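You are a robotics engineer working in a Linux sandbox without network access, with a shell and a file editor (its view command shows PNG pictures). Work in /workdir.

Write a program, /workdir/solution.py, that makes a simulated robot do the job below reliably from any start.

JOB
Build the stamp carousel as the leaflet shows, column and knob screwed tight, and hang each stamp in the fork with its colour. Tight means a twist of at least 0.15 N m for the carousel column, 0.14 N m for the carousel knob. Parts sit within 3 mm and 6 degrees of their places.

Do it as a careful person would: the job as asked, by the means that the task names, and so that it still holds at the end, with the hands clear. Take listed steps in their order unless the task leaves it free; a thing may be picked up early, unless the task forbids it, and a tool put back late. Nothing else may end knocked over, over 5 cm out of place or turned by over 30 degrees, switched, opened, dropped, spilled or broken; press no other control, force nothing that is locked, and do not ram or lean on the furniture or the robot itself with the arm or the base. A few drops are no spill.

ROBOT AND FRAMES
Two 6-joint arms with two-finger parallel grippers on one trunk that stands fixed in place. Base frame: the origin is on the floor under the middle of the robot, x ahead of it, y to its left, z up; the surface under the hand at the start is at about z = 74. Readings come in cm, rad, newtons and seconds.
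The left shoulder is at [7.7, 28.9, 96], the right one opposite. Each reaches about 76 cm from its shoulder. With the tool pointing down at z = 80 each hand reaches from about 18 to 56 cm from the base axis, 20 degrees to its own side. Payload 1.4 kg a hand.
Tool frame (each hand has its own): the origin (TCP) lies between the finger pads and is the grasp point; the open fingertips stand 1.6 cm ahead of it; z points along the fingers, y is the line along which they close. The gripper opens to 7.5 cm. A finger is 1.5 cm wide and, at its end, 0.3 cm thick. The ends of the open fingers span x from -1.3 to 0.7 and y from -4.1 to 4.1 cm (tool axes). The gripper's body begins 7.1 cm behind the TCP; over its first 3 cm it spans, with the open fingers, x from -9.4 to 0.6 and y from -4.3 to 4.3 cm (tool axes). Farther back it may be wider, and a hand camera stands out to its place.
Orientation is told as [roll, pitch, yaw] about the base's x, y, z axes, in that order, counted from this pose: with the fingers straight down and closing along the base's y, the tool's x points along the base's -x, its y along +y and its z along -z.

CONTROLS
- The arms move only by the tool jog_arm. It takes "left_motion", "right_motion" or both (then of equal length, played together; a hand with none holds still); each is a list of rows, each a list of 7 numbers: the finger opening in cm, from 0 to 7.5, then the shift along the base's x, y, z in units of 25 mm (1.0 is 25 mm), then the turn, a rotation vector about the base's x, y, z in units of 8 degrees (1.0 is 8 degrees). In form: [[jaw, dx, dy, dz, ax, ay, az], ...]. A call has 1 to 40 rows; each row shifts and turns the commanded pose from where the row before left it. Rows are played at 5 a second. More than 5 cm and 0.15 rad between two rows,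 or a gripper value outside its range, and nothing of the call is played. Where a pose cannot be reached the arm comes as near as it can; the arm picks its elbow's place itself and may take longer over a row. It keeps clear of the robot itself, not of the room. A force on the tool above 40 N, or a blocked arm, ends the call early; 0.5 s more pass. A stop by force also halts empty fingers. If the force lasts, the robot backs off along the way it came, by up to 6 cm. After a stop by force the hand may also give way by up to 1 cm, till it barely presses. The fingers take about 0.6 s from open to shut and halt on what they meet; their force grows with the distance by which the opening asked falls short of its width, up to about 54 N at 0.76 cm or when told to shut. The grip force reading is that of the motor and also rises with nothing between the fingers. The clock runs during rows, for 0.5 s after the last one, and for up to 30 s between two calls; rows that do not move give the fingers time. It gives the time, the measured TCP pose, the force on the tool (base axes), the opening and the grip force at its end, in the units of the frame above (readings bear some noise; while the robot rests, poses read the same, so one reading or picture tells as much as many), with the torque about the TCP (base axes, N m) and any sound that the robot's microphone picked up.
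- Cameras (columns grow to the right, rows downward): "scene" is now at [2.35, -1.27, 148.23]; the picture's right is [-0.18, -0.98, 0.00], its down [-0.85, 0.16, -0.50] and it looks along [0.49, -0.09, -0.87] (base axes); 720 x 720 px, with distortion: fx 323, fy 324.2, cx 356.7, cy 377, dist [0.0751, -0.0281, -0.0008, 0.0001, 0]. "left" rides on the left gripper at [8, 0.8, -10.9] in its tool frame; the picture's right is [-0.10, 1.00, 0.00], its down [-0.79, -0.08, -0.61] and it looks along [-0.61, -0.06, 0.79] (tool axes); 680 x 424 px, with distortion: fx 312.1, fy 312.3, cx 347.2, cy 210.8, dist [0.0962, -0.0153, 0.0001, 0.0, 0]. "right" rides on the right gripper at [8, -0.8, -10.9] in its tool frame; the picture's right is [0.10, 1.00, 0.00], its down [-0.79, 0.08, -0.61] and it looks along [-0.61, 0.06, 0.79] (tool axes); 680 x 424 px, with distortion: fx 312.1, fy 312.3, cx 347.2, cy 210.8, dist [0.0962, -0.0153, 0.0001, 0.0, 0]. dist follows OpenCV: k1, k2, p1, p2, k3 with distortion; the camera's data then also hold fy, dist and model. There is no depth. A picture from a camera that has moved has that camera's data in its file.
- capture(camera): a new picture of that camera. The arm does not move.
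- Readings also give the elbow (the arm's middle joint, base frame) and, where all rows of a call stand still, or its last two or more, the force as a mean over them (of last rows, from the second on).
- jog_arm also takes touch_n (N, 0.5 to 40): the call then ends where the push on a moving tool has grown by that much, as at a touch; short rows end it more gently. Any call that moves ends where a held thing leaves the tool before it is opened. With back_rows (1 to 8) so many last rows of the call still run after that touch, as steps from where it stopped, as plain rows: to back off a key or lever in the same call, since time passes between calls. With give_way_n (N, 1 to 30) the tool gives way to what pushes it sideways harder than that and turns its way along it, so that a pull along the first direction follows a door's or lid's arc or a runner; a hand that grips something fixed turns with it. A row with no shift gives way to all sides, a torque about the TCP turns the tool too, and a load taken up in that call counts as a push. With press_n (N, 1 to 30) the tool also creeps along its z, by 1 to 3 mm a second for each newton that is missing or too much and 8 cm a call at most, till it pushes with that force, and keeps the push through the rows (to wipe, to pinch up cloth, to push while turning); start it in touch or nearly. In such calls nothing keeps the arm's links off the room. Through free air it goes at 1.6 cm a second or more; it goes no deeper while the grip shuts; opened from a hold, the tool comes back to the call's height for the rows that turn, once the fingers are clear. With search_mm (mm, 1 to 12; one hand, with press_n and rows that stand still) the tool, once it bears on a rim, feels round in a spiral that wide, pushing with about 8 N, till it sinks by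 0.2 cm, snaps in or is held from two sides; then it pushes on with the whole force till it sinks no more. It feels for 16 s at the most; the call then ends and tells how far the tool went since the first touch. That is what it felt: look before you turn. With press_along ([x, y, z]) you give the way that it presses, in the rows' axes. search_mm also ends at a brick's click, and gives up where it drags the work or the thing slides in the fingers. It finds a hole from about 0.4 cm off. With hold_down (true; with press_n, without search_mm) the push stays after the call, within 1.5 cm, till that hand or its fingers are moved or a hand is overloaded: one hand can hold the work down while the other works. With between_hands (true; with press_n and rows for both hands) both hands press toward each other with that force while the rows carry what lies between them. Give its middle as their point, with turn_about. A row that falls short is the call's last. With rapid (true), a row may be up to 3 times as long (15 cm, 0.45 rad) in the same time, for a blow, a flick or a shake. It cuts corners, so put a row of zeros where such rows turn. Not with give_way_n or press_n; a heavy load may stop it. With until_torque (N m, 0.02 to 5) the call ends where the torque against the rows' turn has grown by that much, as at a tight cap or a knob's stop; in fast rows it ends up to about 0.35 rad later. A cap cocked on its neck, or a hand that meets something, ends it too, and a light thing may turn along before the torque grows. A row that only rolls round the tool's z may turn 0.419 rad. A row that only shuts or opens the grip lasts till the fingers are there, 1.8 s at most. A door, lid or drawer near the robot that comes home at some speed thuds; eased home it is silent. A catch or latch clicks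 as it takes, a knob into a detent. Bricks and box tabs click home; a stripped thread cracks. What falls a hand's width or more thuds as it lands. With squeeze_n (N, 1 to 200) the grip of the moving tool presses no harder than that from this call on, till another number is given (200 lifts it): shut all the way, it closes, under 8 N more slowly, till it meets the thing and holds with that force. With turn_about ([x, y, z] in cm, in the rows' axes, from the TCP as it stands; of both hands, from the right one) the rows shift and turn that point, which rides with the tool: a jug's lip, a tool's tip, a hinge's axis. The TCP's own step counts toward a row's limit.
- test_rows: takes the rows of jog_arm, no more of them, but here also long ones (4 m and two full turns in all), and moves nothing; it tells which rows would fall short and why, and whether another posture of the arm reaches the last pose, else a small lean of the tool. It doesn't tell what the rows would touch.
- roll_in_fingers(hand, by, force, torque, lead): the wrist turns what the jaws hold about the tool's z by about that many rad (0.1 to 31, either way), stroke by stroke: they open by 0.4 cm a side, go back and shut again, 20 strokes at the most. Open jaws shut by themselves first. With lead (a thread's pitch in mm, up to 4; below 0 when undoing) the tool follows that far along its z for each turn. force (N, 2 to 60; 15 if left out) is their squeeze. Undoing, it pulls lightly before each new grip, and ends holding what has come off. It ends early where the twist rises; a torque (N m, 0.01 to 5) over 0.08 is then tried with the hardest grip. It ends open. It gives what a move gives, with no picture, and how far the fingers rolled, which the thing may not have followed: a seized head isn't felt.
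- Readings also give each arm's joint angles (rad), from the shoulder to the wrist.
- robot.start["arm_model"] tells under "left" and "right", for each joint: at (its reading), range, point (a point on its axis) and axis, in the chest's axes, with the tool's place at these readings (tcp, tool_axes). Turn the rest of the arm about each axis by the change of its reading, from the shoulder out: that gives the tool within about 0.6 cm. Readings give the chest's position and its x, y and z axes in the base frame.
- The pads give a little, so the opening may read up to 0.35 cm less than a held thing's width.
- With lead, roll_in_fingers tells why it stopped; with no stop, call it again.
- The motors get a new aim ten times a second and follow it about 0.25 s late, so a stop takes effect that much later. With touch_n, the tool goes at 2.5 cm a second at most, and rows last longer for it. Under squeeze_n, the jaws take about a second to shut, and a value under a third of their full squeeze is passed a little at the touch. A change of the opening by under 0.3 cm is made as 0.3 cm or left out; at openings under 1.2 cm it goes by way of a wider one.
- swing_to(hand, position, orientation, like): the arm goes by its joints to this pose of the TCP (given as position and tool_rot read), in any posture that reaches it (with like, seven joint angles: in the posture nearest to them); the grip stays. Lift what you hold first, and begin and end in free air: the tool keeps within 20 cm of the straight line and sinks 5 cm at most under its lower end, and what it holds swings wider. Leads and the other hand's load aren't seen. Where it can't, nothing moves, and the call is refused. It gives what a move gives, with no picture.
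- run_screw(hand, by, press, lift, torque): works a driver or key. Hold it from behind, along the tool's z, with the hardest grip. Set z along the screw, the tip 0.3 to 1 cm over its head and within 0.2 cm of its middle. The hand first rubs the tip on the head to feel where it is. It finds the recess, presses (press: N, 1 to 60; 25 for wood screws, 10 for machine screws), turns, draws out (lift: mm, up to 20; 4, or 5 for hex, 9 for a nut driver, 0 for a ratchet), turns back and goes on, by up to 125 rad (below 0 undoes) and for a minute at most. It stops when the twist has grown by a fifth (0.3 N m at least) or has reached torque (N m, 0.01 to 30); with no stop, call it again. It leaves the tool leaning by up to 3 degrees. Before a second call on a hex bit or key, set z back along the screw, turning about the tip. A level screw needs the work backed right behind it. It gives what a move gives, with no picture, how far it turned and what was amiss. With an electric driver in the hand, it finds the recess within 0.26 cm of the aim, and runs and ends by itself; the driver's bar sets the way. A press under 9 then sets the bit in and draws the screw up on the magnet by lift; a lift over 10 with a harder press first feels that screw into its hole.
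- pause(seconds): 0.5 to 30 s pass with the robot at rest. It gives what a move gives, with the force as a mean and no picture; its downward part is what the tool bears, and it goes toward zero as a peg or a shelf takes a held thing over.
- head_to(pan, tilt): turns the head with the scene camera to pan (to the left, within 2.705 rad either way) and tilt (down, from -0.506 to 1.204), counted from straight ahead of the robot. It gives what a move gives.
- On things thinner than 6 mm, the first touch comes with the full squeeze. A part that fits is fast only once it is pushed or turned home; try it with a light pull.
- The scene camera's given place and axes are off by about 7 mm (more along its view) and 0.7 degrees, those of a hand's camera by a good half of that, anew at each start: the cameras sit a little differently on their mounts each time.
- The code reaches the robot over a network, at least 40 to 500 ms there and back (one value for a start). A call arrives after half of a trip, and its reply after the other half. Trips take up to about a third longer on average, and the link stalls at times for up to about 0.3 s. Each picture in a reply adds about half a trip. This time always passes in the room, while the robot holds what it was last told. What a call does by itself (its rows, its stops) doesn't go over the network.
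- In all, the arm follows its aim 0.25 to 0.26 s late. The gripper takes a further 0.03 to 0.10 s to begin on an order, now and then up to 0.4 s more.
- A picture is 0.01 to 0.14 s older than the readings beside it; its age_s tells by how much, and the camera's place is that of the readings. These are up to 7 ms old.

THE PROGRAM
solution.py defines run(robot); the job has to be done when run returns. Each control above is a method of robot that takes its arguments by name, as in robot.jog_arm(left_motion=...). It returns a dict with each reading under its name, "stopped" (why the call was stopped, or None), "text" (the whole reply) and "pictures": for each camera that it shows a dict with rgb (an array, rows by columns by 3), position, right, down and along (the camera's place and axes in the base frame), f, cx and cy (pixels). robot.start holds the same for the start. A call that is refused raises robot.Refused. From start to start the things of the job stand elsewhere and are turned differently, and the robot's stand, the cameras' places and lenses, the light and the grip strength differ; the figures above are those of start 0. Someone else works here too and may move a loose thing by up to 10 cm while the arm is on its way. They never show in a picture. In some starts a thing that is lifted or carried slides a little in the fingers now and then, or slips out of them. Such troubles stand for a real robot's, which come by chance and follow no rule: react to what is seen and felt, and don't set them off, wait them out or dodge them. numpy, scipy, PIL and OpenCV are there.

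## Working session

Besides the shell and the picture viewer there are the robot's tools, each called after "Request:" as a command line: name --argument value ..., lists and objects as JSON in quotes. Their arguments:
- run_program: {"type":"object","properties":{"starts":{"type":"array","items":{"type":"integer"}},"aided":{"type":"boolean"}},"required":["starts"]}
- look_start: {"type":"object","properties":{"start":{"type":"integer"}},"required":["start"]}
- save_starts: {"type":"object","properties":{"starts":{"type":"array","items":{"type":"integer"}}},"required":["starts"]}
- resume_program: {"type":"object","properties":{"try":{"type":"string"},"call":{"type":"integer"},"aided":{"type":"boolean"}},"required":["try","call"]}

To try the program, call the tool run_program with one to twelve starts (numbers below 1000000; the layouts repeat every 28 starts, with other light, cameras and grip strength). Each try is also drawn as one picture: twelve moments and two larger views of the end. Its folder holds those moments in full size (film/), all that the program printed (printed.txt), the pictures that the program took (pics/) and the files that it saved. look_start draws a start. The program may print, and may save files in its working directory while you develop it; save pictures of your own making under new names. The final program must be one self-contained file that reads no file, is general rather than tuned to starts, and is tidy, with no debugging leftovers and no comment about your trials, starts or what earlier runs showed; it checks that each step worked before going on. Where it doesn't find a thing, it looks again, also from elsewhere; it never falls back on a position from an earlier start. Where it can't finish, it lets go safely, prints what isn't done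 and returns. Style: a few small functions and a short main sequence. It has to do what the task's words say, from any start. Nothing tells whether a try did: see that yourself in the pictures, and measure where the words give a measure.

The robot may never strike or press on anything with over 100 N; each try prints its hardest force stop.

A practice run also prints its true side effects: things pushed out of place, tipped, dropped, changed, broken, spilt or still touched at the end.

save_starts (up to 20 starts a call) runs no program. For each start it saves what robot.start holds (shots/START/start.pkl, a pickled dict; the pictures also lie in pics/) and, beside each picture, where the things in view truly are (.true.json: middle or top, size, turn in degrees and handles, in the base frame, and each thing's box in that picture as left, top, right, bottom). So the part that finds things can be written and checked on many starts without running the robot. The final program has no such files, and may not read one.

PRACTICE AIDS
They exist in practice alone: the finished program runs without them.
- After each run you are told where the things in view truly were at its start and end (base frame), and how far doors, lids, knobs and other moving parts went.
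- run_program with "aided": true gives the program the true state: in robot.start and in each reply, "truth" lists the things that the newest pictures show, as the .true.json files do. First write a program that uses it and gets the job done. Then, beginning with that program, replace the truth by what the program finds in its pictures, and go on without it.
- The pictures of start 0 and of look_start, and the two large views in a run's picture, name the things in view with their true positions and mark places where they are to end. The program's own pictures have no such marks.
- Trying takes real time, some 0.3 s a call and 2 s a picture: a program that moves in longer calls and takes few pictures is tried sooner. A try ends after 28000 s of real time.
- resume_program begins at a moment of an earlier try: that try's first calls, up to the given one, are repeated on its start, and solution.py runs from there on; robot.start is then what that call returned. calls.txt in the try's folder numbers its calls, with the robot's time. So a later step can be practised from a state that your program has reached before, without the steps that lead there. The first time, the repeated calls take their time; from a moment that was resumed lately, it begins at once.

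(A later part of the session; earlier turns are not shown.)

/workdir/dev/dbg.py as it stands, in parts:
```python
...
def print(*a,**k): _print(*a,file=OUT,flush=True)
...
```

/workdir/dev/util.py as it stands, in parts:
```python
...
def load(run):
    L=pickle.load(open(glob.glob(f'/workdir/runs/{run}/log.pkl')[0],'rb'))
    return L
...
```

```bash
cd /workdir; cat src/c_arm.py src/d_bench.py
```

```text
# ---------------------------------------------------------------- arms

JOINT_AXES = (Z, Y, Y, Y, Z, X)
JOINT_PLACES = [EYE, shift(2), shift(z=26.4), shift(24.5, 0, 6), shift(7.4), EYE]
JOINT_RANGE = np.array([[-1.9, -1.5, -1.0, -1.535, -1.535, -2.059], [1.9, 2.05, 1.45, 1.535, 1.535, 2.059]])
STRETCHED = -0.7  # with the elbow much straighter than this, the arm shakes
FLANGE = turn(Y, np.pi / 2) @ shift(4.4, 0, 16.63)
MASSES = {1: (1.5, (0, 0, 13.2)), 2: (1.0, (12.2, 0, 3)), 3: (.45, (3.7, 0, 3)), 4: (.4, (2, 0, 0)),
          5: (.7, (8, 0, -1))}  # kilograms and centre of each link
STIFFNESS = np.array([80, 80, 80, 10, 10, 10])  # N m per rad
DOWN = turn(Y, np.pi)  # the tool with its fingers straight down
SLACK = np.array([.05, .05, .05, .002, .002, .002])  # what the arm's model leaves unexplained
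BIAS = np.radians([0, .2, .2, .1, 0, 0])  # how far the joints rest from their aims
WIDE, SHUT = 7.5, 0.3  # finger gaps


class Setback(Exception):
    """A step has not worked."""


def chain(base, q, errors=(EYE,) * 6):
    frames = [base]
    for i, axis in enumerate(JOINT_AXES):
        frames.append(frames[-1] @ JOINT_PLACES[i] @ turn(axis, q[..., i]) @ errors[i])
    return frames[1:]


def joints_for(pose):
    """The joint angles of an ideal arm for a tool pose in its base's frame; NaN beyond its reach."""
    wrist = pose @ inv(FLANGE)
    x, y, z = (wrist[..., i, 3] for i in range(3))
    azimuth = np.arctan2(y, x)
    wrist = turn(Z, -azimuth) @ wrist
    pitch = np.arctan2(-wrist[..., Z, X], wrist[..., X, X])
    wrist = turn(Y, -pitch) @ wrist
    out, up = np.hypot(x, y) - 2 - 7.4 * np.cos(pitch), z + 7.4 * np.sin(pitch)
    upper, fore = 26.4, np.hypot(24.5, 6)
    cosine = (out ** 2 + up ** 2 - upper ** 2 - fore ** 2) / (2 * upper * fore)
    bend = np.arccos(np.where(abs(cosine) < 1, cosine, np.nan))
    shoulder = np.arctan2(out, up) - np.arctan2(fore * np.sin(bend), upper + fore * cosine)
    elbow = bend + np.arctan2(6, 24.5) - np.pi / 2
    return np.stack([azimuth, shoulder, elbow, pitch - shoulder - elbow, np.arctan2(wrist[..., Y, X], wrist[..., X, X]),
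                     np.arctan2(wrist[..., Z, Y], wrist[..., Z, Z])], -1)


def reachable(q):
    if not np.isfinite(q).all():
        raise Setback("it is out of reach")
    return q


def weight_torques(q, masses=MASSES):
    frames = chain(EYE, q)
    torques = np.zeros(q.shape)
    for link, (mass, centre) in masses.items():
        for i in range(1, link + 1):
            lever = apply(frames[link], [centre])[..., 0, :] - frames[i][..., :3, 3]
            torques[..., i] -= 0.0981 * mass * (np.cross(lever, UP) * frames[i][..., :3, JOINT_AXES[i]]).sum(-1)
    return torques


def load_torques(q, load):
    return weight_torques(q, {5: (load / 9.81, FLANGE[:3, 3])})


def droop(q):
    """What play and sag add to the wrist's angles behind the motors."""
    torques = weight_torques(q) * [0, 0, 0, 1, 1, 0]
    return np.radians(0.2 * np.tanh(torques / 0.15) + 0.19 * torques)


def friction(q, load):
    """How far each joint trails its aim while it moves."""
    torques = abs(weight_torques(q) + load_torques(q, load))
    return np.radians([.62, .8, .6, 1.1, 1, .82] + torques * [0, .1, .09, .2, .2, 0])


def camera_pose(data):
    pose = shift(*data["position"])
    pose[:3, :3] = np.transpose([data["right"], data["down"], data["along"]])
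    return twist(untwist(pose))


class Arm:
    def __init__(self, robot, belief, side):
        self.robot, self.side, self.sign = robot, side, 1 if side == "left" else -1
        self.base = Node(belief, None, shift(6, 30 * self.sign, 96), (1, 1, .8, .004, .012, .007))
        self.links = []
        for axis, spread, shape in zip(JOINT_AXES, (.001, .008, .008, .05, .05, .05), link_shapes()):
            self.links.append(Node(belief, (self.links or [self.base])[-1], EYE, np.eye(6)[3 + axis] * spread, shape))
        self.tool = Node(belief, self.links[-1], FLANGE, SLACK)
        self.q = np.zeros(6)
        self.aim = self.read(robot.start)
        mount = inv(self.aim) @ camera_pose(robot.start["pictures"][side])
        self.camera = Node(belief, self.tool, mount, (.35, .25, .42, .004, .004, .004))
        self.jaw = WIDE
        self.load = 0.  # the newtons that the tool bears up; below zero it presses down

    def read(self, reply):
        self.gap = reply[self.side + "_finger_gap"]
        self.torque = reply[self.side + "_wrist_torque"][Z]
        self.tool.shape = hand_shape(round(self.gap, 1))
        roll, pitch, yaw = reply[self.side + "_tool_rot"]
        pose = shift(*reply[self.side + "_position"]) @ turn(Z, yaw) @ turn(Y, pitch) @ turn(X, roll) @ DOWN
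        self.take_pose(pose)
        return pose

    def take_pose(self, pose):
        q = joints_for(inv(self.base.given) @ pose)
        if np.isfinite(q).all():
            keep = np.exp(-0.02 - 2 * norm(q - self.q))
            self.q = q
            self.tool.loosen(SLACK * np.sqrt(1 - keep ** 2), keep)
            self.base.loosen(SLACK * np.sqrt(1 - keep ** 2) / 3)
            for link, place, axis, angle in zip(self.links, JOINT_PLACES, JOINT_AXES, q + droop(q)):
                link.given = place @ turn(axis, angle)

    def frames(self, q):
        """Where the six links and, last, the tool truly are at these joint readings."""
        frames = chain(self.base.pose, q + droop(q), [link.error for link in self.links])
        return frames + [frames[-1] @ self.tool.local]

    def solve(self, pose, margin=-0.15):
        """The joint readings that truly bring the tool to the pose; NaN where there are none."""
        q = joints_for(inv(self.base.pose) @ pose @ inv(self.tool.error))
        q = q - droop(q) - [untwist(link.error)[3 + axis] for link, axis in zip(self.links, JOINT_AXES)]
        within = ((q > JOINT_RANGE[0] + margin) & (q < JOINT_RANGE[1] - margin)).all(-1, keepdims=True)
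        return np.where(within, q, np.nan)

    def play(self, poses, **options):
        """Sends the aim through the poses."""
        rows = []
        for pose in poses:
            step = np.r_[(pose - self.aim)[:3, 3] / 2.5, untwist(pose @ inv(self.aim))[3:] / np.radians(8)]
            parts = 1 + int(max(norm(step[:3]) / 1.95, norm(step[3:]) / 1.06))
            rows += [[float(self.jaw), *(step / parts).tolist()]] * parts
            self.aim = pose
        for first in range(0, len(rows), 40):
            reply = self.robot.jog_arm(**{self.side + "_motion": rows[first:first + 40]}, **options)
            pose = self.read(reply)
            if reply["stopped"] or "out of reach" in reply["text"]:
                self.aim = pose
                raise Setback(reply["stopped"] or "the arm can't get there")

    def realign(self):
        """Tells the robot the aim outright, since rows only shift it and stops and loads displace it."""
        angles = Rotation.from_matrix((self.aim @ DOWN)[:3, :3]).as_euler("xyz")
        self.read(self.robot.swing_to(hand=self.side, position=self.aim[:3, 3].tolist(), orientation=angles.tolist()))

    def steer(self, path):
        aims = np.clip(path - BIAS - load_torques(path, self.load) / STIFFNESS, *JOINT_RANGE)
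        self.play(chain(self.base.given, aims)[-1] @ FLANGE)

    def drive(self, path, pace=4.0):
        """Follows the joint path at up to pace cm a row, leading each joint by its friction."""
        path = np.vstack([self.q, reachable(path)])
        tool = self.frames(path)[-1]
        steps = untwist(inv(tool[:-1]) @ tool[1:])
        effort = np.r_[0, np.cumsum(np.maximum(norm(steps[:, :3], axis=1) / pace, norm(steps[:, 3:], axis=1) / .135))]
        count = np.arange(int(effort[-1]) + 3) + 1
        ramp = np.r_[0, np.cumsum(np.minimum(np.minimum(1.5 * count, count[::-1] ** 1.6 / 2), 3))]
        path = np.transpose([np.interp(ramp / ramp[-1] * effort[-1], effort, joint) for joint in path.T])
        lead = np.tanh(np.diff(path, axis=0) / 1e-4) * friction(path[1:], self.load)
        self.steer(np.vstack([path[1:] + lead, path[-1] + lead[-1], path[-1]]))

    def straight(self, *poses, pace=1.5):
        path = [a @ twist(np.linspace(0, untwist(inv(a) @ b), 7)[1:]) for a, b in zip((self.tool.pose,) + poses, poses)]
        self.drive(self.solve(np.vstack(path)), pace)

    def settle(self, pose, tolerance):
        """Leans on each joint's friction, a little more each time, till the tool rests at the pose."""
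        q, lead = reachable(self.solve(pose)), np.zeros(6)
        drag = friction(q, self.load)
        for attempt in range(10):
            near = norm((self.tool.pose - pose)[:3, 3] * [1, 1, .6]) < tolerance * max(1, attempt / 3)
            if near and not lead.any():
                break
            miss = (q - self.q) * (abs(q - self.q) > .0025)
            lead = np.select([near, miss * lead > 0, miss == 0], [0, lead + 1.2 * miss, .8 * lead],
                             .75 * np.sign(miss) * drag)
            self.steer((q + lead.clip(-2 * drag, 2 * drag))[None])

    def bear(self, load):
        """Stays where it is, with no other force on the tool than this load."""
        self.load = load
        self.steer(self.q[None])

    def grip(self, opening, squeeze=200):
        self.jaw = opening
        self.play([self.aim] * 2, squeeze_n=squeeze)

    def posture(self, x, y, z, yaw, pitch):
        """Joint readings for a tool pose that is given as for the left arm."""
        return self.solve(shift(x, y * self.sign, z) @ turn(Z, np.radians(yaw) * self.sign)
                          @ turn(Y, -np.radians(pitch)) @ DOWN)


# ---------------------------------------------------------------- keeping clear

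HIT = 1000.0
# How far the shoulder leans back and the elbow folds on the way.
DETOURS = [(0, 0), (.12, 0), (.25, 0), (.4, 0), (.1, -.2), (.2, -.35), (.5, .4), (.8, .5)]


def off_robot(points):
    """How far the points are from the robot's trunk, shoulders and mast."""
    x, y, z = points[..., X], abs(points[..., Y]), points[..., Z]
    return np.min([np.maximum(x - 16.5, z - 90), np.maximum(np.hypot(x - 6, y - 30) - 6.5, z - 102),
                   np.hypot(x + 3, y) - 4.5], axis=0)


class Surroundings:
    """Tells how near an arm and its load come to everything else.

    With an opening it looks ahead to a grasp: the hand is then that wide open and the other arm out of the way.
    Spare is the share of its margins that it insists on.
    """

    def __init__(self, arm, opening=None, spare=1.):
        self.arm, self.spare = arm, spare
        nodes = [node for node in arm.base.belief.nodes if node.shape and (isinstance(node, Thing) or not opening)]
        self.others = cKDTree(np.vstack([apply(node.pose, node.shape.skin) for node in nodes
                                         if not node.rides_on(arm.base)]))
        self.parts = [node for node in nodes if isinstance(node, Thing) and node.kind.width]
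        self.hand = hand_shape(round(opening, 1)).skin if opening else arm.tool.shape.skin
        self.margins = np.r_[np.full(sum(len(link.shape.skin) for link in arm.links[2:4]), 2.),
                             0.25 + 0.08 * norm(self.hand, axis=1)]
        for node in nodes:
            if isinstance(node, Thing) and node.rides_on(arm.tool) and not opening:
                load = apply(inv(arm.tool.pose) @ node.pose, node.shape.skin[::1 + len(node.shape.skin) // 400])
                self.hand, self.margins = np.vstack([self.hand, load]), np.r_[self.margins, np.full(len(load), .5)]

    def crowding(self, q, berth, lift=0.):
        """A cost for each set of joint readings: HIT or more for a collision, less for coming within the berth."""
        frames = self.arm.frames(q)
        points = np.concatenate([apply(frames[i], self.arm.links[i].shape.skin) for i in (2, 3)]
                                + [apply(frames[-1], self.hand)], axis=1) + lift * UP
        room = np.min([self.others.query(points, distance_upper_bound=2 + berth)[0], points[..., Z] - TABLE,
                       off_robot(points) - 1], axis=0)
        return ((1 - (room - self.margins) / berth).clip(0) ** 2 + HIT * (room < self.spare * self.margins)).sum(1)

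    def rate(self, poses):
        """A cost for each tool pose, from its crowding and the arm's posture."""
        q = self.arm.solve(poses, 0.15 * self.spare - 0.08)
        able = np.isfinite(q[..., 0])
        cost = np.full(able.shape, np.inf)
        if able.any():
            q = q[able]
            cost[able] = (0.3 * self.crowding(q, 1.0, 0.5) + 0.4 * (q[:, 4:] ** 2).sum(1)
                          + 500 * (STRETCHED - q[:, 2]).clip(0) ** 2
                          + 3 * np.exp(-np.minimum(q - JOINT_RANGE[0], JOINT_RANGE[1] - q) / 0.2).sum(1))
        return np.where(cost < 0.3 * HIT, cost, np.inf)

    def hidden(self, thing, point, poses):
        """Whether other parts hide a point of the thing from the hand's camera, for each tool pose."""
        eyes = (poses @ self.arm.camera.local)[..., :3, 3]
        hidden = np.zeros(eyes.shape[:-1], bool)
        for part in self.parts:
            if part is not thing:
                ends = apply(inv(part.pose), np.vstack([point, eyes.reshape(-1, 3)]))
                hidden |= part.shape.hides(ends[0], ends[1:], .7).reshape(hidden.shape)
        return hidden

    def route(self, goal):
        """A joint path to the goal, by way of two points that a random search moves clear of everything."""
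        def weigh(vias):
            stops = np.vstack([self.arm.q, vias, goal])
            lengths = norm(np.diff(stops, axis=0) * [40, 35, 25, 18, 15, 8], axis=1)
            path = np.vstack([np.linspace(a, b, int(length / 1.5) + 2)[1:]
                              for a, b, length in zip(stops, stops[1:], lengths)])
            crowding = self.crowding(path, 2.5)
            return lengths.sum() + crowding.sum(), crowding, vias, path

        ends = np.array([self.arm.q, goal])
        inside = JOINT_RANGE * 0.96
        inside[:, 0], inside[0, 2] = np.sort(ends[:, 0]) + [-.3, .3], min(STRETCHED, *ends[:, 2])
        best = min((weigh(np.clip(ends + np.array([0, -back, fold, back - fold, 0, 0]), *inside))
                    for back, fold in DETOURS), key=lambda w: w[0])
        for attempt in range(200):
            clear = best[1].max() < max(best[1][0], best[1][-1]) + HIT / 2
            if clear and (attempt > 25 or best[1].sum() < 3 * (1 + best[1][0] + best[1][-1]) < HIT):
                return best[3]
            other = weigh(np.clip(best[2] + RANDOM.normal(size=(2, 6)) * RANDOM.choice([.04, .1, .25]), *inside))
            best = min(best, other, key=lambda w: w[0])
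        raise Setback("no clear way")


def travel(arm, goal):
    """Takes the arm to these joint readings; tells whether it had to move."""
    if norm(reachable(goal) - arm.q) < 0.04:
        return False
    arm.drive(Surroundings(arm).route(goal))
    return True


# ---------------------------------------------------------------- finding things

LOOKOUTS = [(27, 36, 97, -15, 0), (40, 25, 97, 3, 13), (36, 8, 96, -15, 10), (27, 22, 92, -50, -5), (38, 44, 94, 10, 0)]
BALANCED = (0, 4, 1, 5, 2, 6, 3, 7)  # the forks in opposite pairs, so that the wheel stays level
TIPPING = 0.6  # a thing that is tilted by more than this has fallen
LOOSE = (.2, .2, .5, .04, .04, .1)  # the spread of a part that has been left on its base unfinished


def credit(thing, fit):
    """How well the fit bears the thing out: a half-hidden outline counts less, and so does an unlikely pose."""
    if fit.pose is None:
        return 0.
    fallen = (tilt(fit.pose) > TIPPING) * (0.04 if thing.handled or "stamp" in thing.name else 0.22)
    astray = np.clip(0.01 * (norm((fit.pose - thing.left_at)[:2, 3]) - 12), 0, 0.15) if thing.handled else 0
    return fit.quality - 0.4 * max(0, 0.85 - fit.shown) - fallen - astray


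class Bench:
    """The robot, and what it knows of the things on the table."""

    def __init__(self, robot):
        self.robot, self.belief = robot, Belief()
        self.left, self.right = self.arms = [Arm(robot, self.belief, side) for side in ("left", "right")]
        self.head = Node(self.belief, spread=(.45, .45, .7, .009, .009, .009))
        self.things = {name: Thing(self.belief, name, kind) for name, kind in catalogue().items()}
        self.stamps = [self.things[STAMP_COLOURS[i] + " stamp"] for i in BALANCED]
        self.ghosts = []  # things with the places where a close look has not found them

    def capture(self, arm):
        """A picture from the arm's camera, or with no arm from the head's."""
        name = arm.side if arm else "scene"
        data = self.robot.capture(camera=name)["pictures"][name]
        if arm:
            arm.take_pose(camera_pose(data) @ inv(arm.camera.given))
        else:
            self.head.given = camera_pose(data)
        return Picture(data, arm.camera if arm else self.head)

    def track(self, node, picture):
        """Looks for the node where it should be and learns from it; gives the fit."""
        slope = self.belief.sensitivity(node, picture.camera)
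        fit = picture.fit(node, node.shape, node.pose, slope @ self.belief.cov @ slope.T)
        if fit.quality > FAIR:
            self.belief.update(node, picture.camera, fit)
            if node in self.stamps:
                signs = np.array([picture.label_sign(node, side) for side in node.pose @ SIDES])
                node.signs = np.where(abs(signs) > .9 * abs(node.signs), signs, node.signs)
        return fit

    def on_board(self, points):
        """How far the points lie within the board's edge."""
        board = self.things["board"]
        return (BOARD[:2] - abs(apply(inv(board.pose), points)[:, :2])).min(1) - (0 if board.shape else np.inf)

    def ground(self, thing, pose):
        """The height at which the thing would rest there, and the spread of its pose."""
        if not thing.kind.width:
            return TABLE, [1.5, 2, .02, .002, .001, .05]
        if thing.name == "wheel":  # it may sit on its peg
            return TABLE + 1, [.6, .6, .5, .04, .04, .08]
        skin, standing = thing.kind.shape.skin, not 1 < tilt(pose) < 2
        ends = self.on_board(apply(pose, [0 * UP, skin[:, Z].max() * UP]))
        reach = norm(skin[:, :2], axis=1).max()
        if ends.min() < 0.6 and ends.max() > -reach - 0.5:  # it may lean on the board's edge
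            slant = .35 / reach if standing else .08
            return TABLE + .4, [.5, .5, .25, slant, slant, .13]
        wobble = (.02, .003, .003) if standing else (.08, .04, .04)
        return TABLE + BOARD[Z] * (ends[0] > 0), [.4, .4, *wobble, .13]

    def guesses(self, thing, picture, rests):
        """The most promising poses for the thing from all over the table, each with its parent and spread."""
        def laid(rest, point, height):
            pivot = apply(rest, [thing.pivot])[0]
            return shift(*(eye + (point - eye) * (height + pivot[Z] - eye[Z]) / (point[Z] - eye[Z]) - pivot)) @ rest

        eye = picture.camera.pose[:3, 3]
        alike = picture.likeness(thing.kind.paint[0][2])
        step = 0.25 if thing.kind.shape.ball[1] < 8 else 0.5
        points = grid(np.arange(19, 76 if thing.kind.width else 90, step), np.arange(-57, 57, step),
                      [TABLE + .3 + apply(rests[0], [thing.pivot])[0, Z]])
        pixels = picture.project(EYE, points)
        points = points[(picture.lookup(cv2.dilate(alike, np.ones((15, 15)))[None], 0, pixels[:, None]) > 0.25)
                        & picture.inside(pixels) | (thing.name == "board")]
        points = points[picture.in_view(thing, EYE, points) & (unit(eye - points)[:, Z] > 0.4 * bool(thing.kind.width))]
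        tiles = points[:, :2] // 7 @ [100, 1]
        ranked = []
        for tile in (points[tiles == number] for number in np.unique(tiles)):
            middle = tile.mean(0)
            moves = picture.project(EYE, tile) - picture.project(EYE, [middle])
            scores = np.array([picture.promise(thing, laid(rest, middle, TABLE + .3), moves, alike) for rest in rests])
            ranked.append((scores.max(), [(rests[i], tile[scores[i].argmax()]) for i in np.argsort(-scores.max(1))]))
        ranked.sort(key=lambda entry: -entry[0])
        least = 0.45 if thing.kind.paint[0][2] in PLAIN else 0.65
        for score, choices in ranked[:5]:
            if score <= max(least, 0.8 * ranked[0][0]):
                break
            for rest, point in (3 * choices)[:16 if thing.name == "wheel" else 3]:
                height, spread = self.ground(thing, laid(rest, point, TABLE + .3))
                yield None, laid(rest, point, height), spread

    def homes(self, thing):
        """The poses on the carousel at which the thing may have been left, each with its parent and spread."""
        return [(thing.base, thing.home @ rest, LOOSE) for rest in thing.kind.rests
                if thing.handled and thing.kind.base and tilt(rest) < 1]

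    def ruled_out(self, thing, pose, claim):
        """Whether the thing is known to be elsewhere, or the place is another part's or has twice proved empty."""
        pivot = apply(pose, [thing.pivot])
        if thing.certain and claim < thing.record and norm(apply(thing.pose, [thing.pivot]) - pivot) > 4:
            return True
        for other in self.things.values():
            if other.shape and other.kind.width and other is not thing:
                gap = norm(apply(other.pose, other.shape.skin) - pivot, axis=1).min()
                if other.kind.paint == thing.kind.paint and gap < .8 or other.credit > claim + 0.1 and gap < 1:
                    return True
        return claim < SURE and sum(ghost is thing and norm(place - pivot) < 1.5 for ghost, place in self.ghosts) > 1

    def search(self, thing, picture):
        """Looks for the thing all over the picture; tells whether it fits somewhere better than where it was."""
        best, found = max(thing.credit + 0.04, GOOD), None
        anywhere = [self.guesses(thing, picture, list(rests)) for _, rests in groupby(thing.kind.rests, tilt)]
        for guesses in (self.homes(thing), *anywhere):
            for parent, pose, spread in guesses if best < 0.76 else ():
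                fit = picture.fit(thing, thing.kind.shape, pose, thing.doubt(pose, spread))
                claim = credit(thing, fit) + 0.1 * bool(parent)
                if claim > best and (parent or not self.ruled_out(thing, fit.pose, claim)):
                    best, found = claim, (parent, fit.pose, spread)
        if found:
            gaps = norm(((found[1] @ SIDES)[:, None] - thing.pose @ SIDES)[..., 3], axis=2)
            thing.signs = (gaps < .9 * bool(thing.shape)) @ thing.signs
            thing.shape, thing.credit, thing.record = thing.kind.shape, best, best
            thing.put(*found)
            self.track(thing, picture)
        return bool(found)

    def refind(self, thing, arm, poses, spread, least=GOOD):
        """Looks for a held or mounted thing that has slid or turned to one of the poses."""
        picture, back = self.capture(arm), inv(thing.parent.pose)
        fits = (picture.fit(thing, thing.shape, pose, thing.doubt(back @ pose, spread)) for pose in poses)
        fit = max((fit for fit in fits if fit.shown > .3), key=lambda fit: fit.quality, default=UNSEEN)
        if fit.quality > least:
            thing.put(thing.parent, fit.pose, spread)
            self.track(thing, picture)

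    def look(self, arm, wanted=()):
        """Takes a picture and learns from all it shows; gives the things that it confirms."""
        def smallness(thing):
            return not thing.kind.width, norm((thing.pose - picture.camera.pose)[:3, 3]) / thing.shape.skin[:, X].max()

        picture = self.capture(arm)
        seen, missed = set(), set()
        for thing in sorted((thing for thing in self.things.values() if thing.shape), key=smallness):
            fit = self.track(thing, picture)
            thing.shown = fit.shown
            if fit.quality > FAIR:
                seen.add(thing)
            if fit.shown > 0.6:
                thing.credit = credit(thing, fit)
                thing.record = max(thing.record, thing.credit)
                if thing not in seen and thing.kind.width:
                    missed.add(thing)
        for thing in self.things.values():
            if (thing in missed or thing in wanted and thing.credit < 0.75) and not thing.parent:
                if self.search(thing, picture):
                    seen.add(thing)
        return seen

    def other(self, arm):
        return self.right if arm is self.left else self.left

    def loads(self):
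        return [(arm, thing) for arm in self.arms for thing in self.things.values() if thing.parent is arm.tool]

    def free_spot(self, thing, centre, distance):
        """A level place with room around it, about so far from the centre."""
        clutter = np.vstack([apply(other.pose, other.shape.skin) for other in self.things.values()
                             if other.shape and other is not thing])
        spots = grid(np.arange(29, 60), np.arange(-42, 43), [TABLE])
        inward, size = self.on_board(spots), thing.kind.shape.ball[1]
        clutter = clutter[clutter[:, Z] > TABLE + 1]
        headroom = cKDTree(clutter).query(spots + 7 * UP)[0]
        level = np.minimum(abs(inward), cKDTree(clutter[:, :2]).query(spots[:, :2])[0])
        cost = (abs(norm(spots[:, :2] - centre, axis=1) - distance) + 0.3 * (10 + size / 2 - headroom).clip(0) ** 2
                + 4 * (size + 2.5 - level).clip(0) ** 2)
        return shift(*spots[cost.argmin()] + UP * BOARD[Z] * (inward[cost.argmin()] > 0))

    def hunt(self, thing):
        """Looks for the thing from one place after the other, till a hand's camera bears it out."""
        for lookout in LOOKOUTS:
            for arm in sorted(self.arms, key=lambda arm: -arm.sign * thing.pose[Y, 3]):
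                self.park(self.other(arm))
                if travel(arm, arm.posture(*lookout)):
                    self.look(None, [thing])
                if thing in self.look(arm, [thing]) and thing.credit > SURE:
                    return
        if not thing.shape:
            raise Setback("it is nowhere to be seen")

    def park(self, arm):
        if travel(arm, arm.posture(*LOOKOUTS[0])):
            with suppress(self.robot.Refused):
                arm.realign()

    def survey(self):
        """Finds everything with the head's camera and calibrates both arms on it."""
        self.robot.head_to(pan=0, tilt=1.05)
        for arm in self.arms:
            self.park(arm)
        self.look(None, self.things.values())
        for arm in self.arms:
            travel(arm, arm.posture(*LOOKOUTS[1]))
            self.track(arm.tool, self.capture(arm))
            self.look(arm, [thing for thing in self.things.values() if thing.kind.width or not thing.shape])
```

```bash
cd /workdir/dev; cat fin.py; ls ../runs | tail -14
```

```text
# fin.py run... : the last known truth of each stamp against its place (radius, label angle) and the program's last word
from util import *
for run in sys.argv[1:]:
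    L=load(run); T={}
    for e in L: T.update({key(t['name']):t for t in e['reply'].get('truth',[]) if e['name']=='capture'})
    w=T['wheel']; o=[]
    for k,c in enumerate(STAMP_COLOURS):
        t=T[c+' stamp']; p=turn(Z,-np.radians(w['yaw']+45*k))@[*np.subtract(t['centre'],w['centre']),1]; s=(t['yaw']-90-w['yaw']-45*k+180)%360-180
        o.append('%.1f/%d%s'%(p[0],s,'!'*int(norm(p[:3]-[6.6,0,-2.2])>.3 or abs(s)>6)))
    print(run[4:],*o,[l.strip()[:60] for l in open(f'../runs/{run}/say.txt') if l.startswith('Not in')])
028_start38
028_start43
029_start44
029_start45
029_start46
029_start47
029_start48
029_start57
029_start58
029_start60
029_start62
029_start63
029_start66
029_start71
```

```bash
cd /workdir/dev; cat hs2.py; cat hg.py; python3 fin.py $(ls ../runs | grep ^029)
```

```text
# per hang: true/est (radius, lateral, rise, spin) at the looks near the fork
from util import *
import re
A=[]
for run in sys.argv[1:]:
    L=load(run); S=[(int(a),c) for a,c in re.findall(r'\[(\d+) \d+s\] > hang (\w+)',open(f'../runs/{run}/say.txt').read())]+[(len(L),'')]
    for (a,c),(z,_) in zip(S,S[1:]):
        k=STAMP_COLOURS.index(c); rows=[]
        for i in range(a,z):
            e=L[i]
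            if 'est' not in e or c+' stamp' not in e['est']['things']: continue
            T={key(t['name']):t for t in e['reply'].get('truth',[])}; w=T.get('wheel'); t=T.get(c+' stamp')
            W=e['est']['things']['wheel'][0]@turn(Z,k*np.pi/4); P=inv(W)@e['est']['things'][c+' stamp'][0]; p=(P@[0,0,3.2,1])[:3]
            if norm(p-[8,0,-.5])>4 or not(w and t): continue
            q=(turn(Z,-np.radians(w['yaw']+45*k))@[*np.subtract(t['centre'],w['centre']),1])[:3]
            cam=e['args']['camera']; gap=e['est']['arms'][cam][2] if cam!='scene' else 9
            tip=np.nan
            if gap<3: tip=apply(inv(W)@e['est']['arms'][cam][1],hand_shape(round(gap,1)).skin)[:,2].min()-PLATE
            rows.append((i,gap,*p[:2],p[2]+1.14,(np.degrees(np.arctan2(P[1,0],P[0,0]))+45)%90-45,*q[:2],q[2]+2.2,(t['yaw']-w['yaw']-45*k+45)%90-45,tip,(P@[0,0,CHIN,1])[0],t['tilt']))
        if rows: A.append((run,c,np.array(rows)))
pickle.dump(A,open('hs2.pkl','wb'))
# hg.py run colour from to : the stamp against its fork, true and believed, call by call
from util import *
L=load(sys.argv[1]); c=sys.argv[2]; k=STAMP_COLOURS.index(c); w=None; last=''
for i in range(int(sys.argv[3]),int(sys.argv[4])):
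    e=L[i]; r=e['reply']; T={key(t['name']):t for t in r.get('truth',[])}; w=T.get('wheel',w); t=T.get(c+' stamp'); s=''
    if t and w and e['name']=='capture':
        p=(turn(Z,-np.radians(w['yaw']+45*k))@[*np.subtract(t['centre'],w['centre']),1]); s='true %.2f %.2f %.2f s%d t%d w%d/t%d'%(*p[:3],(t['yaw']-w['yaw']-45*k+45)%90-45,t['tilt'],w['yaw'],w['tilt'])
    if 'est' in e and c+' stamp' in e['est']['things']:
        W=e['est']['things']['wheel'][0]@turn(Z,k*np.pi/4); P=inv(W)@e['est']['things'][c+' stamp'][0]
        s+=' | est %.2f %.2f %.2f t%.0f neck %.2f'%(*(P@[0,0,3.2,1])[:3]-[0,0,1.1],np.degrees(tilt(P)),(P@[0,0,CHIN,1])[0])+' '+' '.join('%s:%.2f/%.1f'%(f[0][:3],*f[1:]) for f in e['est']['fits'] if f[0] in(c,'wheel'))
        cam=e['args']['camera']
        if cam!='scene':
            H=inv(W)@e['est']['arms'][cam][1]; s+=' z%s y%s'%(H[:3,2].round(1),H[:3,1].round(1))
        print(i,cam[0],s)
    elif 'left_position' in r and len(sys.argv)>5:
        sd='left' if 'left_motion' in e['args'] else 'right'
        print(i,'  ',sd[0],len(e['args'].get(sd+'_motion',[])),'%.2f,%.2f,%.2f'%tuple(r[sd+'_position']),'g%.1f'%r[sd+'_finger_gap'],np.degrees(r[sd+'_joint angles']).round().astype(int))
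start44 6.5/0 6.7/-2 6.6/0 6.6/2 6.7/1 6.5/2 6.6/2 6.4/0 []
start45 6.6/3 6.7/-1 6.6/2 6.7/2 6.6/2 6.5/6 6.7/3 6.4/1 []
start46 6.5/1 6.6/2 6.4/2 6.4/2 6.4/2 6.5/1 6.6/2 6.5/2 []
start47 6.5/0 6.5/-6 6.7/0 6.6/0 6.6/3 6.6/-1 6.5/2 6.4/-4 []
start48 6.8/1 6.6/-1 6.7/0 6.6/2 6.4/2 6.6/-4 6.6/-2 6.7/-1 []
start57 6.4/2 6.5/0 6.7/1 6.7/-3 6.5/4 6.4/0 6.3/-4! 6.7/-1 ['Not in place: purple stamp']
start58 6.6/-1 6.6/-1 6.5/2 6.6/1 6.7/1 6.5/2 6.5/3 6.6/0 []
start60 6.7/-5 6.7/-4 6.6/-2 6.6/0 6.4/2 6.6/3 6.5/-2 6.5/2 []
start62 6.6/1 6.6/-1 6.6/1 6.5/1 6.3/6! 6.8/1 6.6/2 6.5/0 []
start63 6.5/-3 6.4/-2 6.6/-2 6.8/0 6.5/4 6.6/4 6.5/1 6.6/1 []
start66 6.6/-2 6.5/-1 6.3/0! 6.5/0 6.5/-1 6.5/2 6.7/1 6.7/-1 []
start71 6.5/0 6.4/0 6.4/1 6.5/1 6.6/0 6.4/3 6.6/0 6.4/-1 []
```

```bash
cd /workdir/dev; python3 hs2.py $(ls ../runs | grep ^029); cat > hs3.py <<'E'
from util import *
A=pickle.load(open('hs2.pkl','rb'))
np.set_printoptions(precision=2,suppress=True,linewidth=200)
R=[]
for run,c,r in A:
    held=np.flatnonzero(r[:,1]<3); 
    if not len(held): continue
    h=held[-1]
    if h+1>=len(r): print(run,c,'no after'); continue
    R.append(np.r_[r[h,2:4],r[h,5],r[h,6:8],r[h,9],r[h,11],r[h,4],r[h,12], r[-1,2:4],r[-1,5],r[-1,6:8],r[-1,9],len(held)])
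    if abs(r[-1,6]-6.57)>.17 or abs(r[-1,9])>3.5: print(run[4:],c,int(r[h,0]),'n',len(held),'held est',r[h,[2,3,4,5]],'neck %.2f'%r[h,11],'true',r[h,[6,7,8,9,12]],'| after est',r[-1,[2,3,5]],'true',r[-1,[6,7,9]])
R=np.array(R); print(len(R)); print(R.mean(0)); print(R.std(0))
print('est err held',(R[:,0:3]-R[:,3:6]).mean(0),(R[:,0:3]-R[:,3:6]).std(0)); print('est err after',(R[:,9:12]-R[:,12:15]).mean(0),(R[:,9:12]-R[:,12:15]).std(0)); print('release shift',(R[:,12:15]-R[:,3:6]).mean(0),(R[:,12:15]-R[:,3:6]).std(0))
E
python3 hs3.py
```

```text
start44 yellow 633 n 5 held est [6.93 0.   0.28 0.31] neck 6.90 true [ 6.74  0.09 -0.1   2.    2.  ] | after est [ 6.91 -0.05  0.54] true [ 6.83 -0.1   1.  ]
start45 yellow 630 n 5 held est [ 7.14 -0.04  0.3   0.  ] neck 7.07 true [ 6.94 -0.06 -0.1   1.    1.  ] | after est [ 6.97  0.02 -1.06] true [6.95 0.04 2.  ]
start45 yellow 657 n 4 held est [ 6.56 -0.07  0.1  -0.39] neck 6.52 true [ 6.51 -0.03 -0.1   8.    0.  ] | after est [ 6.57 -0.08 -0.03] true [ 6.58 -0.07  8.  ]
start45 green 750 n 5 held est [ 6.76 -0.03  0.19  1.05] neck 6.74 true [ 6.6   0.03 -0.2   3.    2.  ] | after est [ 6.78 -0.04  2.02] true [6.8  0.04 3.  ]
start45 pink 781 n 3 held est [6.49 0.02 0.27 0.93] neck 6.46 true [6.4  0.02 0.   1.   1.  ] | after est [ 6.4  -0.04  3.31] true [6.3  0.02 1.  ]
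start45 blue 863 n 4 held est [ 6.65 -0.1   0.04  0.94] neck 6.59 true [ 6.6  -0.12 -0.1  21.    1.  ] | after est [ 6.63 -0.08  7.39] true [ 6.72 -0.09 21.  ]
start45 blue 891 n 4 held est [ 6.59 -0.08  0.09  0.59] neck 6.54 true [ 6.61 -0.06 -0.1   5.    2.  ] | after est [ 6.58 -0.02  3.73] true [ 6.5  -0.03  6.  ]
start46 red 510 n 5 held est [ 7.01  0.04  1.54 -1.38] neck 6.97 true [ 6.98  0.07  1.5  -1.    2.  ] | after est [ 6.98  0.03 -1.76] true [ 6.98  0.07 -1.  ]
start46 yellow 677 n 5 held est [ 7.04 -0.02  0.35  1.72] neck 7.00 true [ 6.94 -0.03 -0.1   3.    2.  ] | after est [ 6.99 -0.1   1.48] true [ 7.1  -0.03  3.  ]
start47 red 462 n 4 held est [ 6.71 -0.01  0.17 -1.77] neck 6.70 true [ 6.58 -0.04 -0.3  -5.    3.  ] | after est [ 6.79 -0.04 -3.48] true [ 6.81 -0.09 -4.  ]
start47 orange 560 n 5 held est [ 6.44  0.15  0.58 -2.13] neck 6.48 true [ 6.31  0.03 -0.1  -3.    4.  ] | after est [ 6.47 -0.03 -3.13] true [ 6.6  -0.03 -5.  ]
start47 yellow 637 n 5 held est [ 6.75 -0.07  0.12  0.09] neck 6.73 true [ 6.6 -0.1 -0.2  0.   1. ] | after est [6.74 0.04 0.21] true [6.79 0.07 1.  ]
start48 red 480 n 5 held est [ 7.39  0.09  1.93 -0.62] neck 7.33 true [7.42 0.06 1.8  0.   4.  ] | after est [ 7.25 -0.08  6.3 ] true [ 7.6  -0.07  1.  ]
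start48 blue 595 n 3 held est [ 6.66 -0.02  0.2  -0.48] neck 6.61 true [ 6.61 -0.05 -0.   -1.    1.  ] | after est [ 6.68 -0.11 -3.97] true [ 6.63 -0.14 -4.  ]
start48 yellow 654 n 5 held est [6.97 0.01 0.12 0.79] neck 6.95 true [ 6.84 -0.01 -0.2   2.    2.  ] | after est [ 6.94 -0.03 -0.82] true [6.87 0.01 2.  ]
start57 pink 744 n 3 held est [ 6.64  0.04  0.35 -0.3 ] neck 6.58 true [6.84 0.01 0.   0.   2.  ] | after est [ 6.83 -0.06 -1.45] true [ 6.81 -0.04  0.  ]
start57 teal 802 n 4 held est [ 6.55 -0.13  0.07  2.41] neck 6.49 true [ 6.47  0.04 -0.3   4.    0.  ] | after est [ 6.49 -0.08  2.36] true [ 6.48 -0.1   4.  ]
start60 red 507 n 5 held est [ 6.67  0.17  0.25 -0.7 ] neck 6.66 true [ 6.55 -0.03 -0.1   0.    3.  ] | after est [ 6.72  0.14 -0.55] true [6.77 0.11 1.  ]
start60 yellow 650 n 5 held est [ 7.02 -0.24  0.02  0.96] neck 6.95 true [ 6.76 -0.03 -0.3   1.    2.  ] | after est [ 6.87 -0.08 -0.58] true [ 6.9  -0.06  1.  ]
start62 teal 540 n 5 held est [ 6.62 -0.17  0.23  1.89] neck 6.61 true [ 6.66 -0.03 -0.1   4.    3.  ] | after est [ 6.78 -0.05  2.63] true [6.8 0.  3. ]
start62 yellow 649 n 5 held est [ 6.95 -0.09  0.41  0.05] neck 6.91 true [ 6.89 -0.16 -0.1   0.    2.  ] | after est [ 7.02  0.05 -1.71] true [7.   0.09 1.  ]
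start62 purple 703 n 3 held est [ 6.41 -0.08  0.12 -0.55] neck 6.39 true [ 6.26 -0.06 -0.   -2.    2.  ] | after est [ 6.33 -0.04 -6.97] true [ 6.37 -0.06 -2.  ]
start63 yellow 626 n 5 held est [ 6.93 -0.02  0.32 -0.06] neck 6.87 true [ 6.65 -0.05 -0.1  -1.    3.  ] | after est [ 6.88 -0.02  1.19] true [ 6.86 -0.03 -2.  ]
start63 green 725 n 5 held est [ 6.76  0.11  0.15 -0.37] neck 6.76 true [ 6.64 -0.01 -0.2  -1.    3.  ] | after est [ 6.77  0.03 -0.99] true [ 6.84  0.01 -1.  ]
start71 teal 501 n 3 held est [ 6.56 -0.09  0.07  1.54] neck 6.52 true [ 6.49  0.05 -0.1   2.    1.  ] | after est [ 6.64 -0.02  2.18] true [6.59 0.08 4.  ]
start71 blue 560 n 4 held est [ 6.47 -0.04  0.35  2.5 ] neck 6.47 true [ 6.3  -0.06 -0.1   4.    3.  ] | after est [ 6.47 -0.01  4.29] true [ 6.51 -0.01  5.  ]
start71 green 665 n 4 held est [6.66 0.05 0.08 2.63] neck 6.65 true [ 6.5  0.  -0.3  2.   2. ] | after est [6.5  0.07 2.41] true [6.41 0.06 5.  ]
start71 pink 714 n 3 held est [ 6.41 -0.04  0.15  0.01] neck 6.37 true [ 6.3  -0.02 -0.1   0.    2.  ] | after est [ 6.4  -0.06  0.35] true [ 6.38 -0.11 -1.  ]
115
[ 6.61 -0.03  0.32  6.53 -0.01  0.63  6.58  0.2   1.52  6.6  -0.02  0.26  6.61 -0.02  0.66  3.87]
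[0.16 0.09 0.96 0.16 0.07 2.62 0.15 0.26 1.07 0.15 0.07 2.14 0.17 0.07 2.76 0.84]
est err held [ 0.08 -0.02 -0.3 ] [0.09 0.09 2.35]
est err after [-0.01 -0.01 -0.4 ] [0.06 0.06 2.4 ]
release shift [ 0.08 -0.    0.03] [0.09 0.09 1.  ]
```

```bash
cd /workdir/dev; python3 hg.py 029_start46 yellow 645 682 m | cut -c1-190; python3 hg.py 029_start62 yellow 620 652 | cut -c1-190
```

```text
645    l 2 54.75,26.36,80.36 g2.1 [  8  47   0  81  34 111  41]
646    l 7 54.79,26.36,83.52 g2.1 [  8  44   0  78  39 111  41]
647 l true 0.23 39.72 -5.50 s13 t1 w-124/t0 | est 0.25 39.97 -5.59 t1 neck 0.27 yel:0.79/0.8 z[ 0.1  0.5 -0.9] y[-1.   0.3 -0. ]
648    l 18 41.95,-11.29,88.26 g2.1 [ 47  52   0  53  49  81 -16]
649 l true 10.51 -0.03 -1.00 s1 t1 w-124/t0 | est 10.58 -0.04 -0.99 t1 neck 10.59 whe:0.96/0.2 yel:0.84/0.6 z[ 0.4 -0.2 -0.9] y[ 0.5  0.9 -0. ]
650    l 5 41.18,-10.78,88.61 g2.1 [ 47  47   0  61  44  80 -16]
651    l 1 41.22,-10.74,88.59 g2.1 [ 47  47   0  61  44  80 -16]
652    l 1 41.14,-10.64,88.34 g2.1 [ 47  47   0  61  44  80 -16]
653    l 1 41.17,-10.65,88.35 g2.1 [ 47  47   0  61  44  80 -16]
654    l 11 38.80,-8.97,88.41 g2.1 [ 48  40   0  74  39  81 -15]
655 l true 6.57 0.09 -0.70 s1 t0 w-124/t0 | est 6.69 0.03 -0.71 t1 neck 6.67 whe:0.90/0.4 yel:1.00/0.2 z[ 0.4 -0.3 -0.9] y[ 0.5  0.9 -0. ]
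656    l 1 38.78,-8.92,87.75 g2.1 [ 48  40   0  75  37  81 -15]
657    l 1 38.63,-9.01,87.33 g2.1 [ 48  41   0  76  37  81 -14]
658    l 1 38.77,-8.97,87.34 g2.1 [ 48  41   0  76  37  81 -14]
659    l 1 38.60,-8.78,87.29 g2.1 [ 48  41   0  76  37  81 -14]
660    l 1 38.46,-8.87,87.30 g2.1 [ 48  41   0  76  37  81 -14]
661    l 1 38.56,-8.79,87.30 g2.1 [ 48  40   0  76  37  81 -14]
662    l 6 38.94,-9.25,86.90 g2.1 [ 48  41   0  76  35  81 -14]
663 l true 6.91 -0.05 -2.30 s1 t1 w-124/t3 | est 7.05 -0.09 -1.91 t4 neck 6.96 whe:0.96/0.4 yel:0.91/0.2 z[ 0.5 -0.3 -0.8] y[ 0.5  0.9 -0. ]
664    l 1 39.13,-9.52,87.78 g2.1 [ 48  43   0  70  41  81 -14]
665    l 1 38.51,-8.94,87.09 g2.1 [ 48  44   0  70  43  81 -14]
666    l 1 38.59,-8.96,87.18 g2.1 [ 48  44   0  69  43  81 -14]
667    l 1 38.64,-9.01,87.18 g2.1 [ 48  44   0  69  43  81 -14]
668    l 7 38.80,-9.27,87.03 g2.1 [ 48  43   0  71  41  81 -14]
669 l true 6.68 0.04 -2.30 s2 t2 w-125/t2 | est 6.80 -0.02 -1.91 t1 neck 6.79 whe:0.93/0.4 yel:1.00/0.2 z[ 0.4 -0.2 -0.9] y[ 0.5  0.9 -0. ]
670    l 1 38.85,-9.21,87.11 g2.1 [ 48  43   0  71  41  80 -14]
671    l 1 38.57,-9.15,87.34 g2.1 [ 48  43   0  72  41  79 -15]
672    l 1 38.61,-9.12,87.34 g2.1 [ 48  43   0  72  41  79 -15]
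673    l 1 38.52,-9.19,87.32 g2.1 [ 48  43   0  72  41  79 -15]
674    l 1 38.57,-9.17,87.32 g2.1 [ 48  43   0  72  41  79 -15]
675    l 1 38.54,-9.19,87.32 g2.1 [ 48  43   0  72  41  79 -15]
676    l 7 38.98,-9.40,86.99 g2.1 [ 48  43   0  72  39  80 -15]
677 l true 6.94 -0.03 -2.30 s3 t2 w-126/t3 | est 7.04 -0.02 -1.89 t2 neck 7.00 whe:0.94/0.4 yel:0.96/0.2 z[ 0.5 -0.3 -0.9] y[ 0.5  0.9 -0. ]
678    l 1 38.94,-9.45,87.01 g2.1 [ 48  43   0  72  39  80 -15]
679    l 2 38.62,-9.58,87.07 g4.7 [ 48  43   0  72  39  79 -15]
680    l 7 37.83,-7.54,91.06 g4.7 [ 47  36   0  74  45  78 -15]
681 l true 7.10 -0.03 -2.20 s3 t0 w-125/t0 | est 7.04 -0.14 -2.23 t0 neck 7.04 whe:0.90/0.4 yel:0.93/0.3 z[ 0.4 -0.3 -0.9] y[ 0.5  0.9 -0.1]
620 l true -17.00 27.19 -9.30 s38 t0 w-140/t0 | est -17.30 27.12 -9.25 t0 neck -17.28 yel:0.89/1.0 z[-0.5  0.3 -0.8] y[ 0.5  0.9 -0. ]
622 l true -17.00 27.19 -9.30 s38 t0 w-140/t0 | est -17.30 27.12 -9.25 t0 neck -17.28 yel:0.91/1.0 z[-0.5  0.3 -0.8] y[0.5 0.9 0. ]
625 l true -16.80 27.28 -5.80 s38 t1 w-140/t0 | est -17.17 27.18 -5.71 t0 neck -17.18 yel:0.91/0.5 z[-0.5  0.3 -0.8] y[0.5 0.9 0. ]
627 l true 10.59 -0.14 -1.10 s0 t0 w-140/t0 | est 10.58 -0.08 -0.97 t1 neck 10.57 whe:0.83/0.4 yel:0.84/0.5 z[ 0.2 -0.5 -0.8] y[-0.9 -0.3 -0. ]
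630 l true 6.67 0.02 -0.90 s0 t0 w-140/t0 | est 6.66 0.03 -0.82 t0 neck 6.65 whe:0.88/0.5 z[ 0.2 -0.5 -0.8] y[-0.9 -0.3 -0. ]
637 l true 6.89 -0.04 -2.20 s0 t1 w-140/t2 | est 6.87 -0.07 -1.81 t3 neck 6.81 whe:0.82/0.4 z[ 0.2 -0.5 -0.8] y[-0.9 -0.3 -0. ]
642 l true 6.89 -0.16 -2.30 s0 t2 w-139/t3 | est 6.88 -0.08 -1.84 t2 neck 6.85 whe:0.83/0.5 z[ 0.2 -0.5 -0.8] y[-0.9 -0.3 -0. ]
649 l true 6.89 -0.16 -2.30 s0 t2 w-139/t3 | est 6.95 -0.09 -1.83 t2 neck 6.91 whe:0.83/0.4 z[ 0.2 -0.6 -0.8] y[-0.9 -0.3 -0. ]
```

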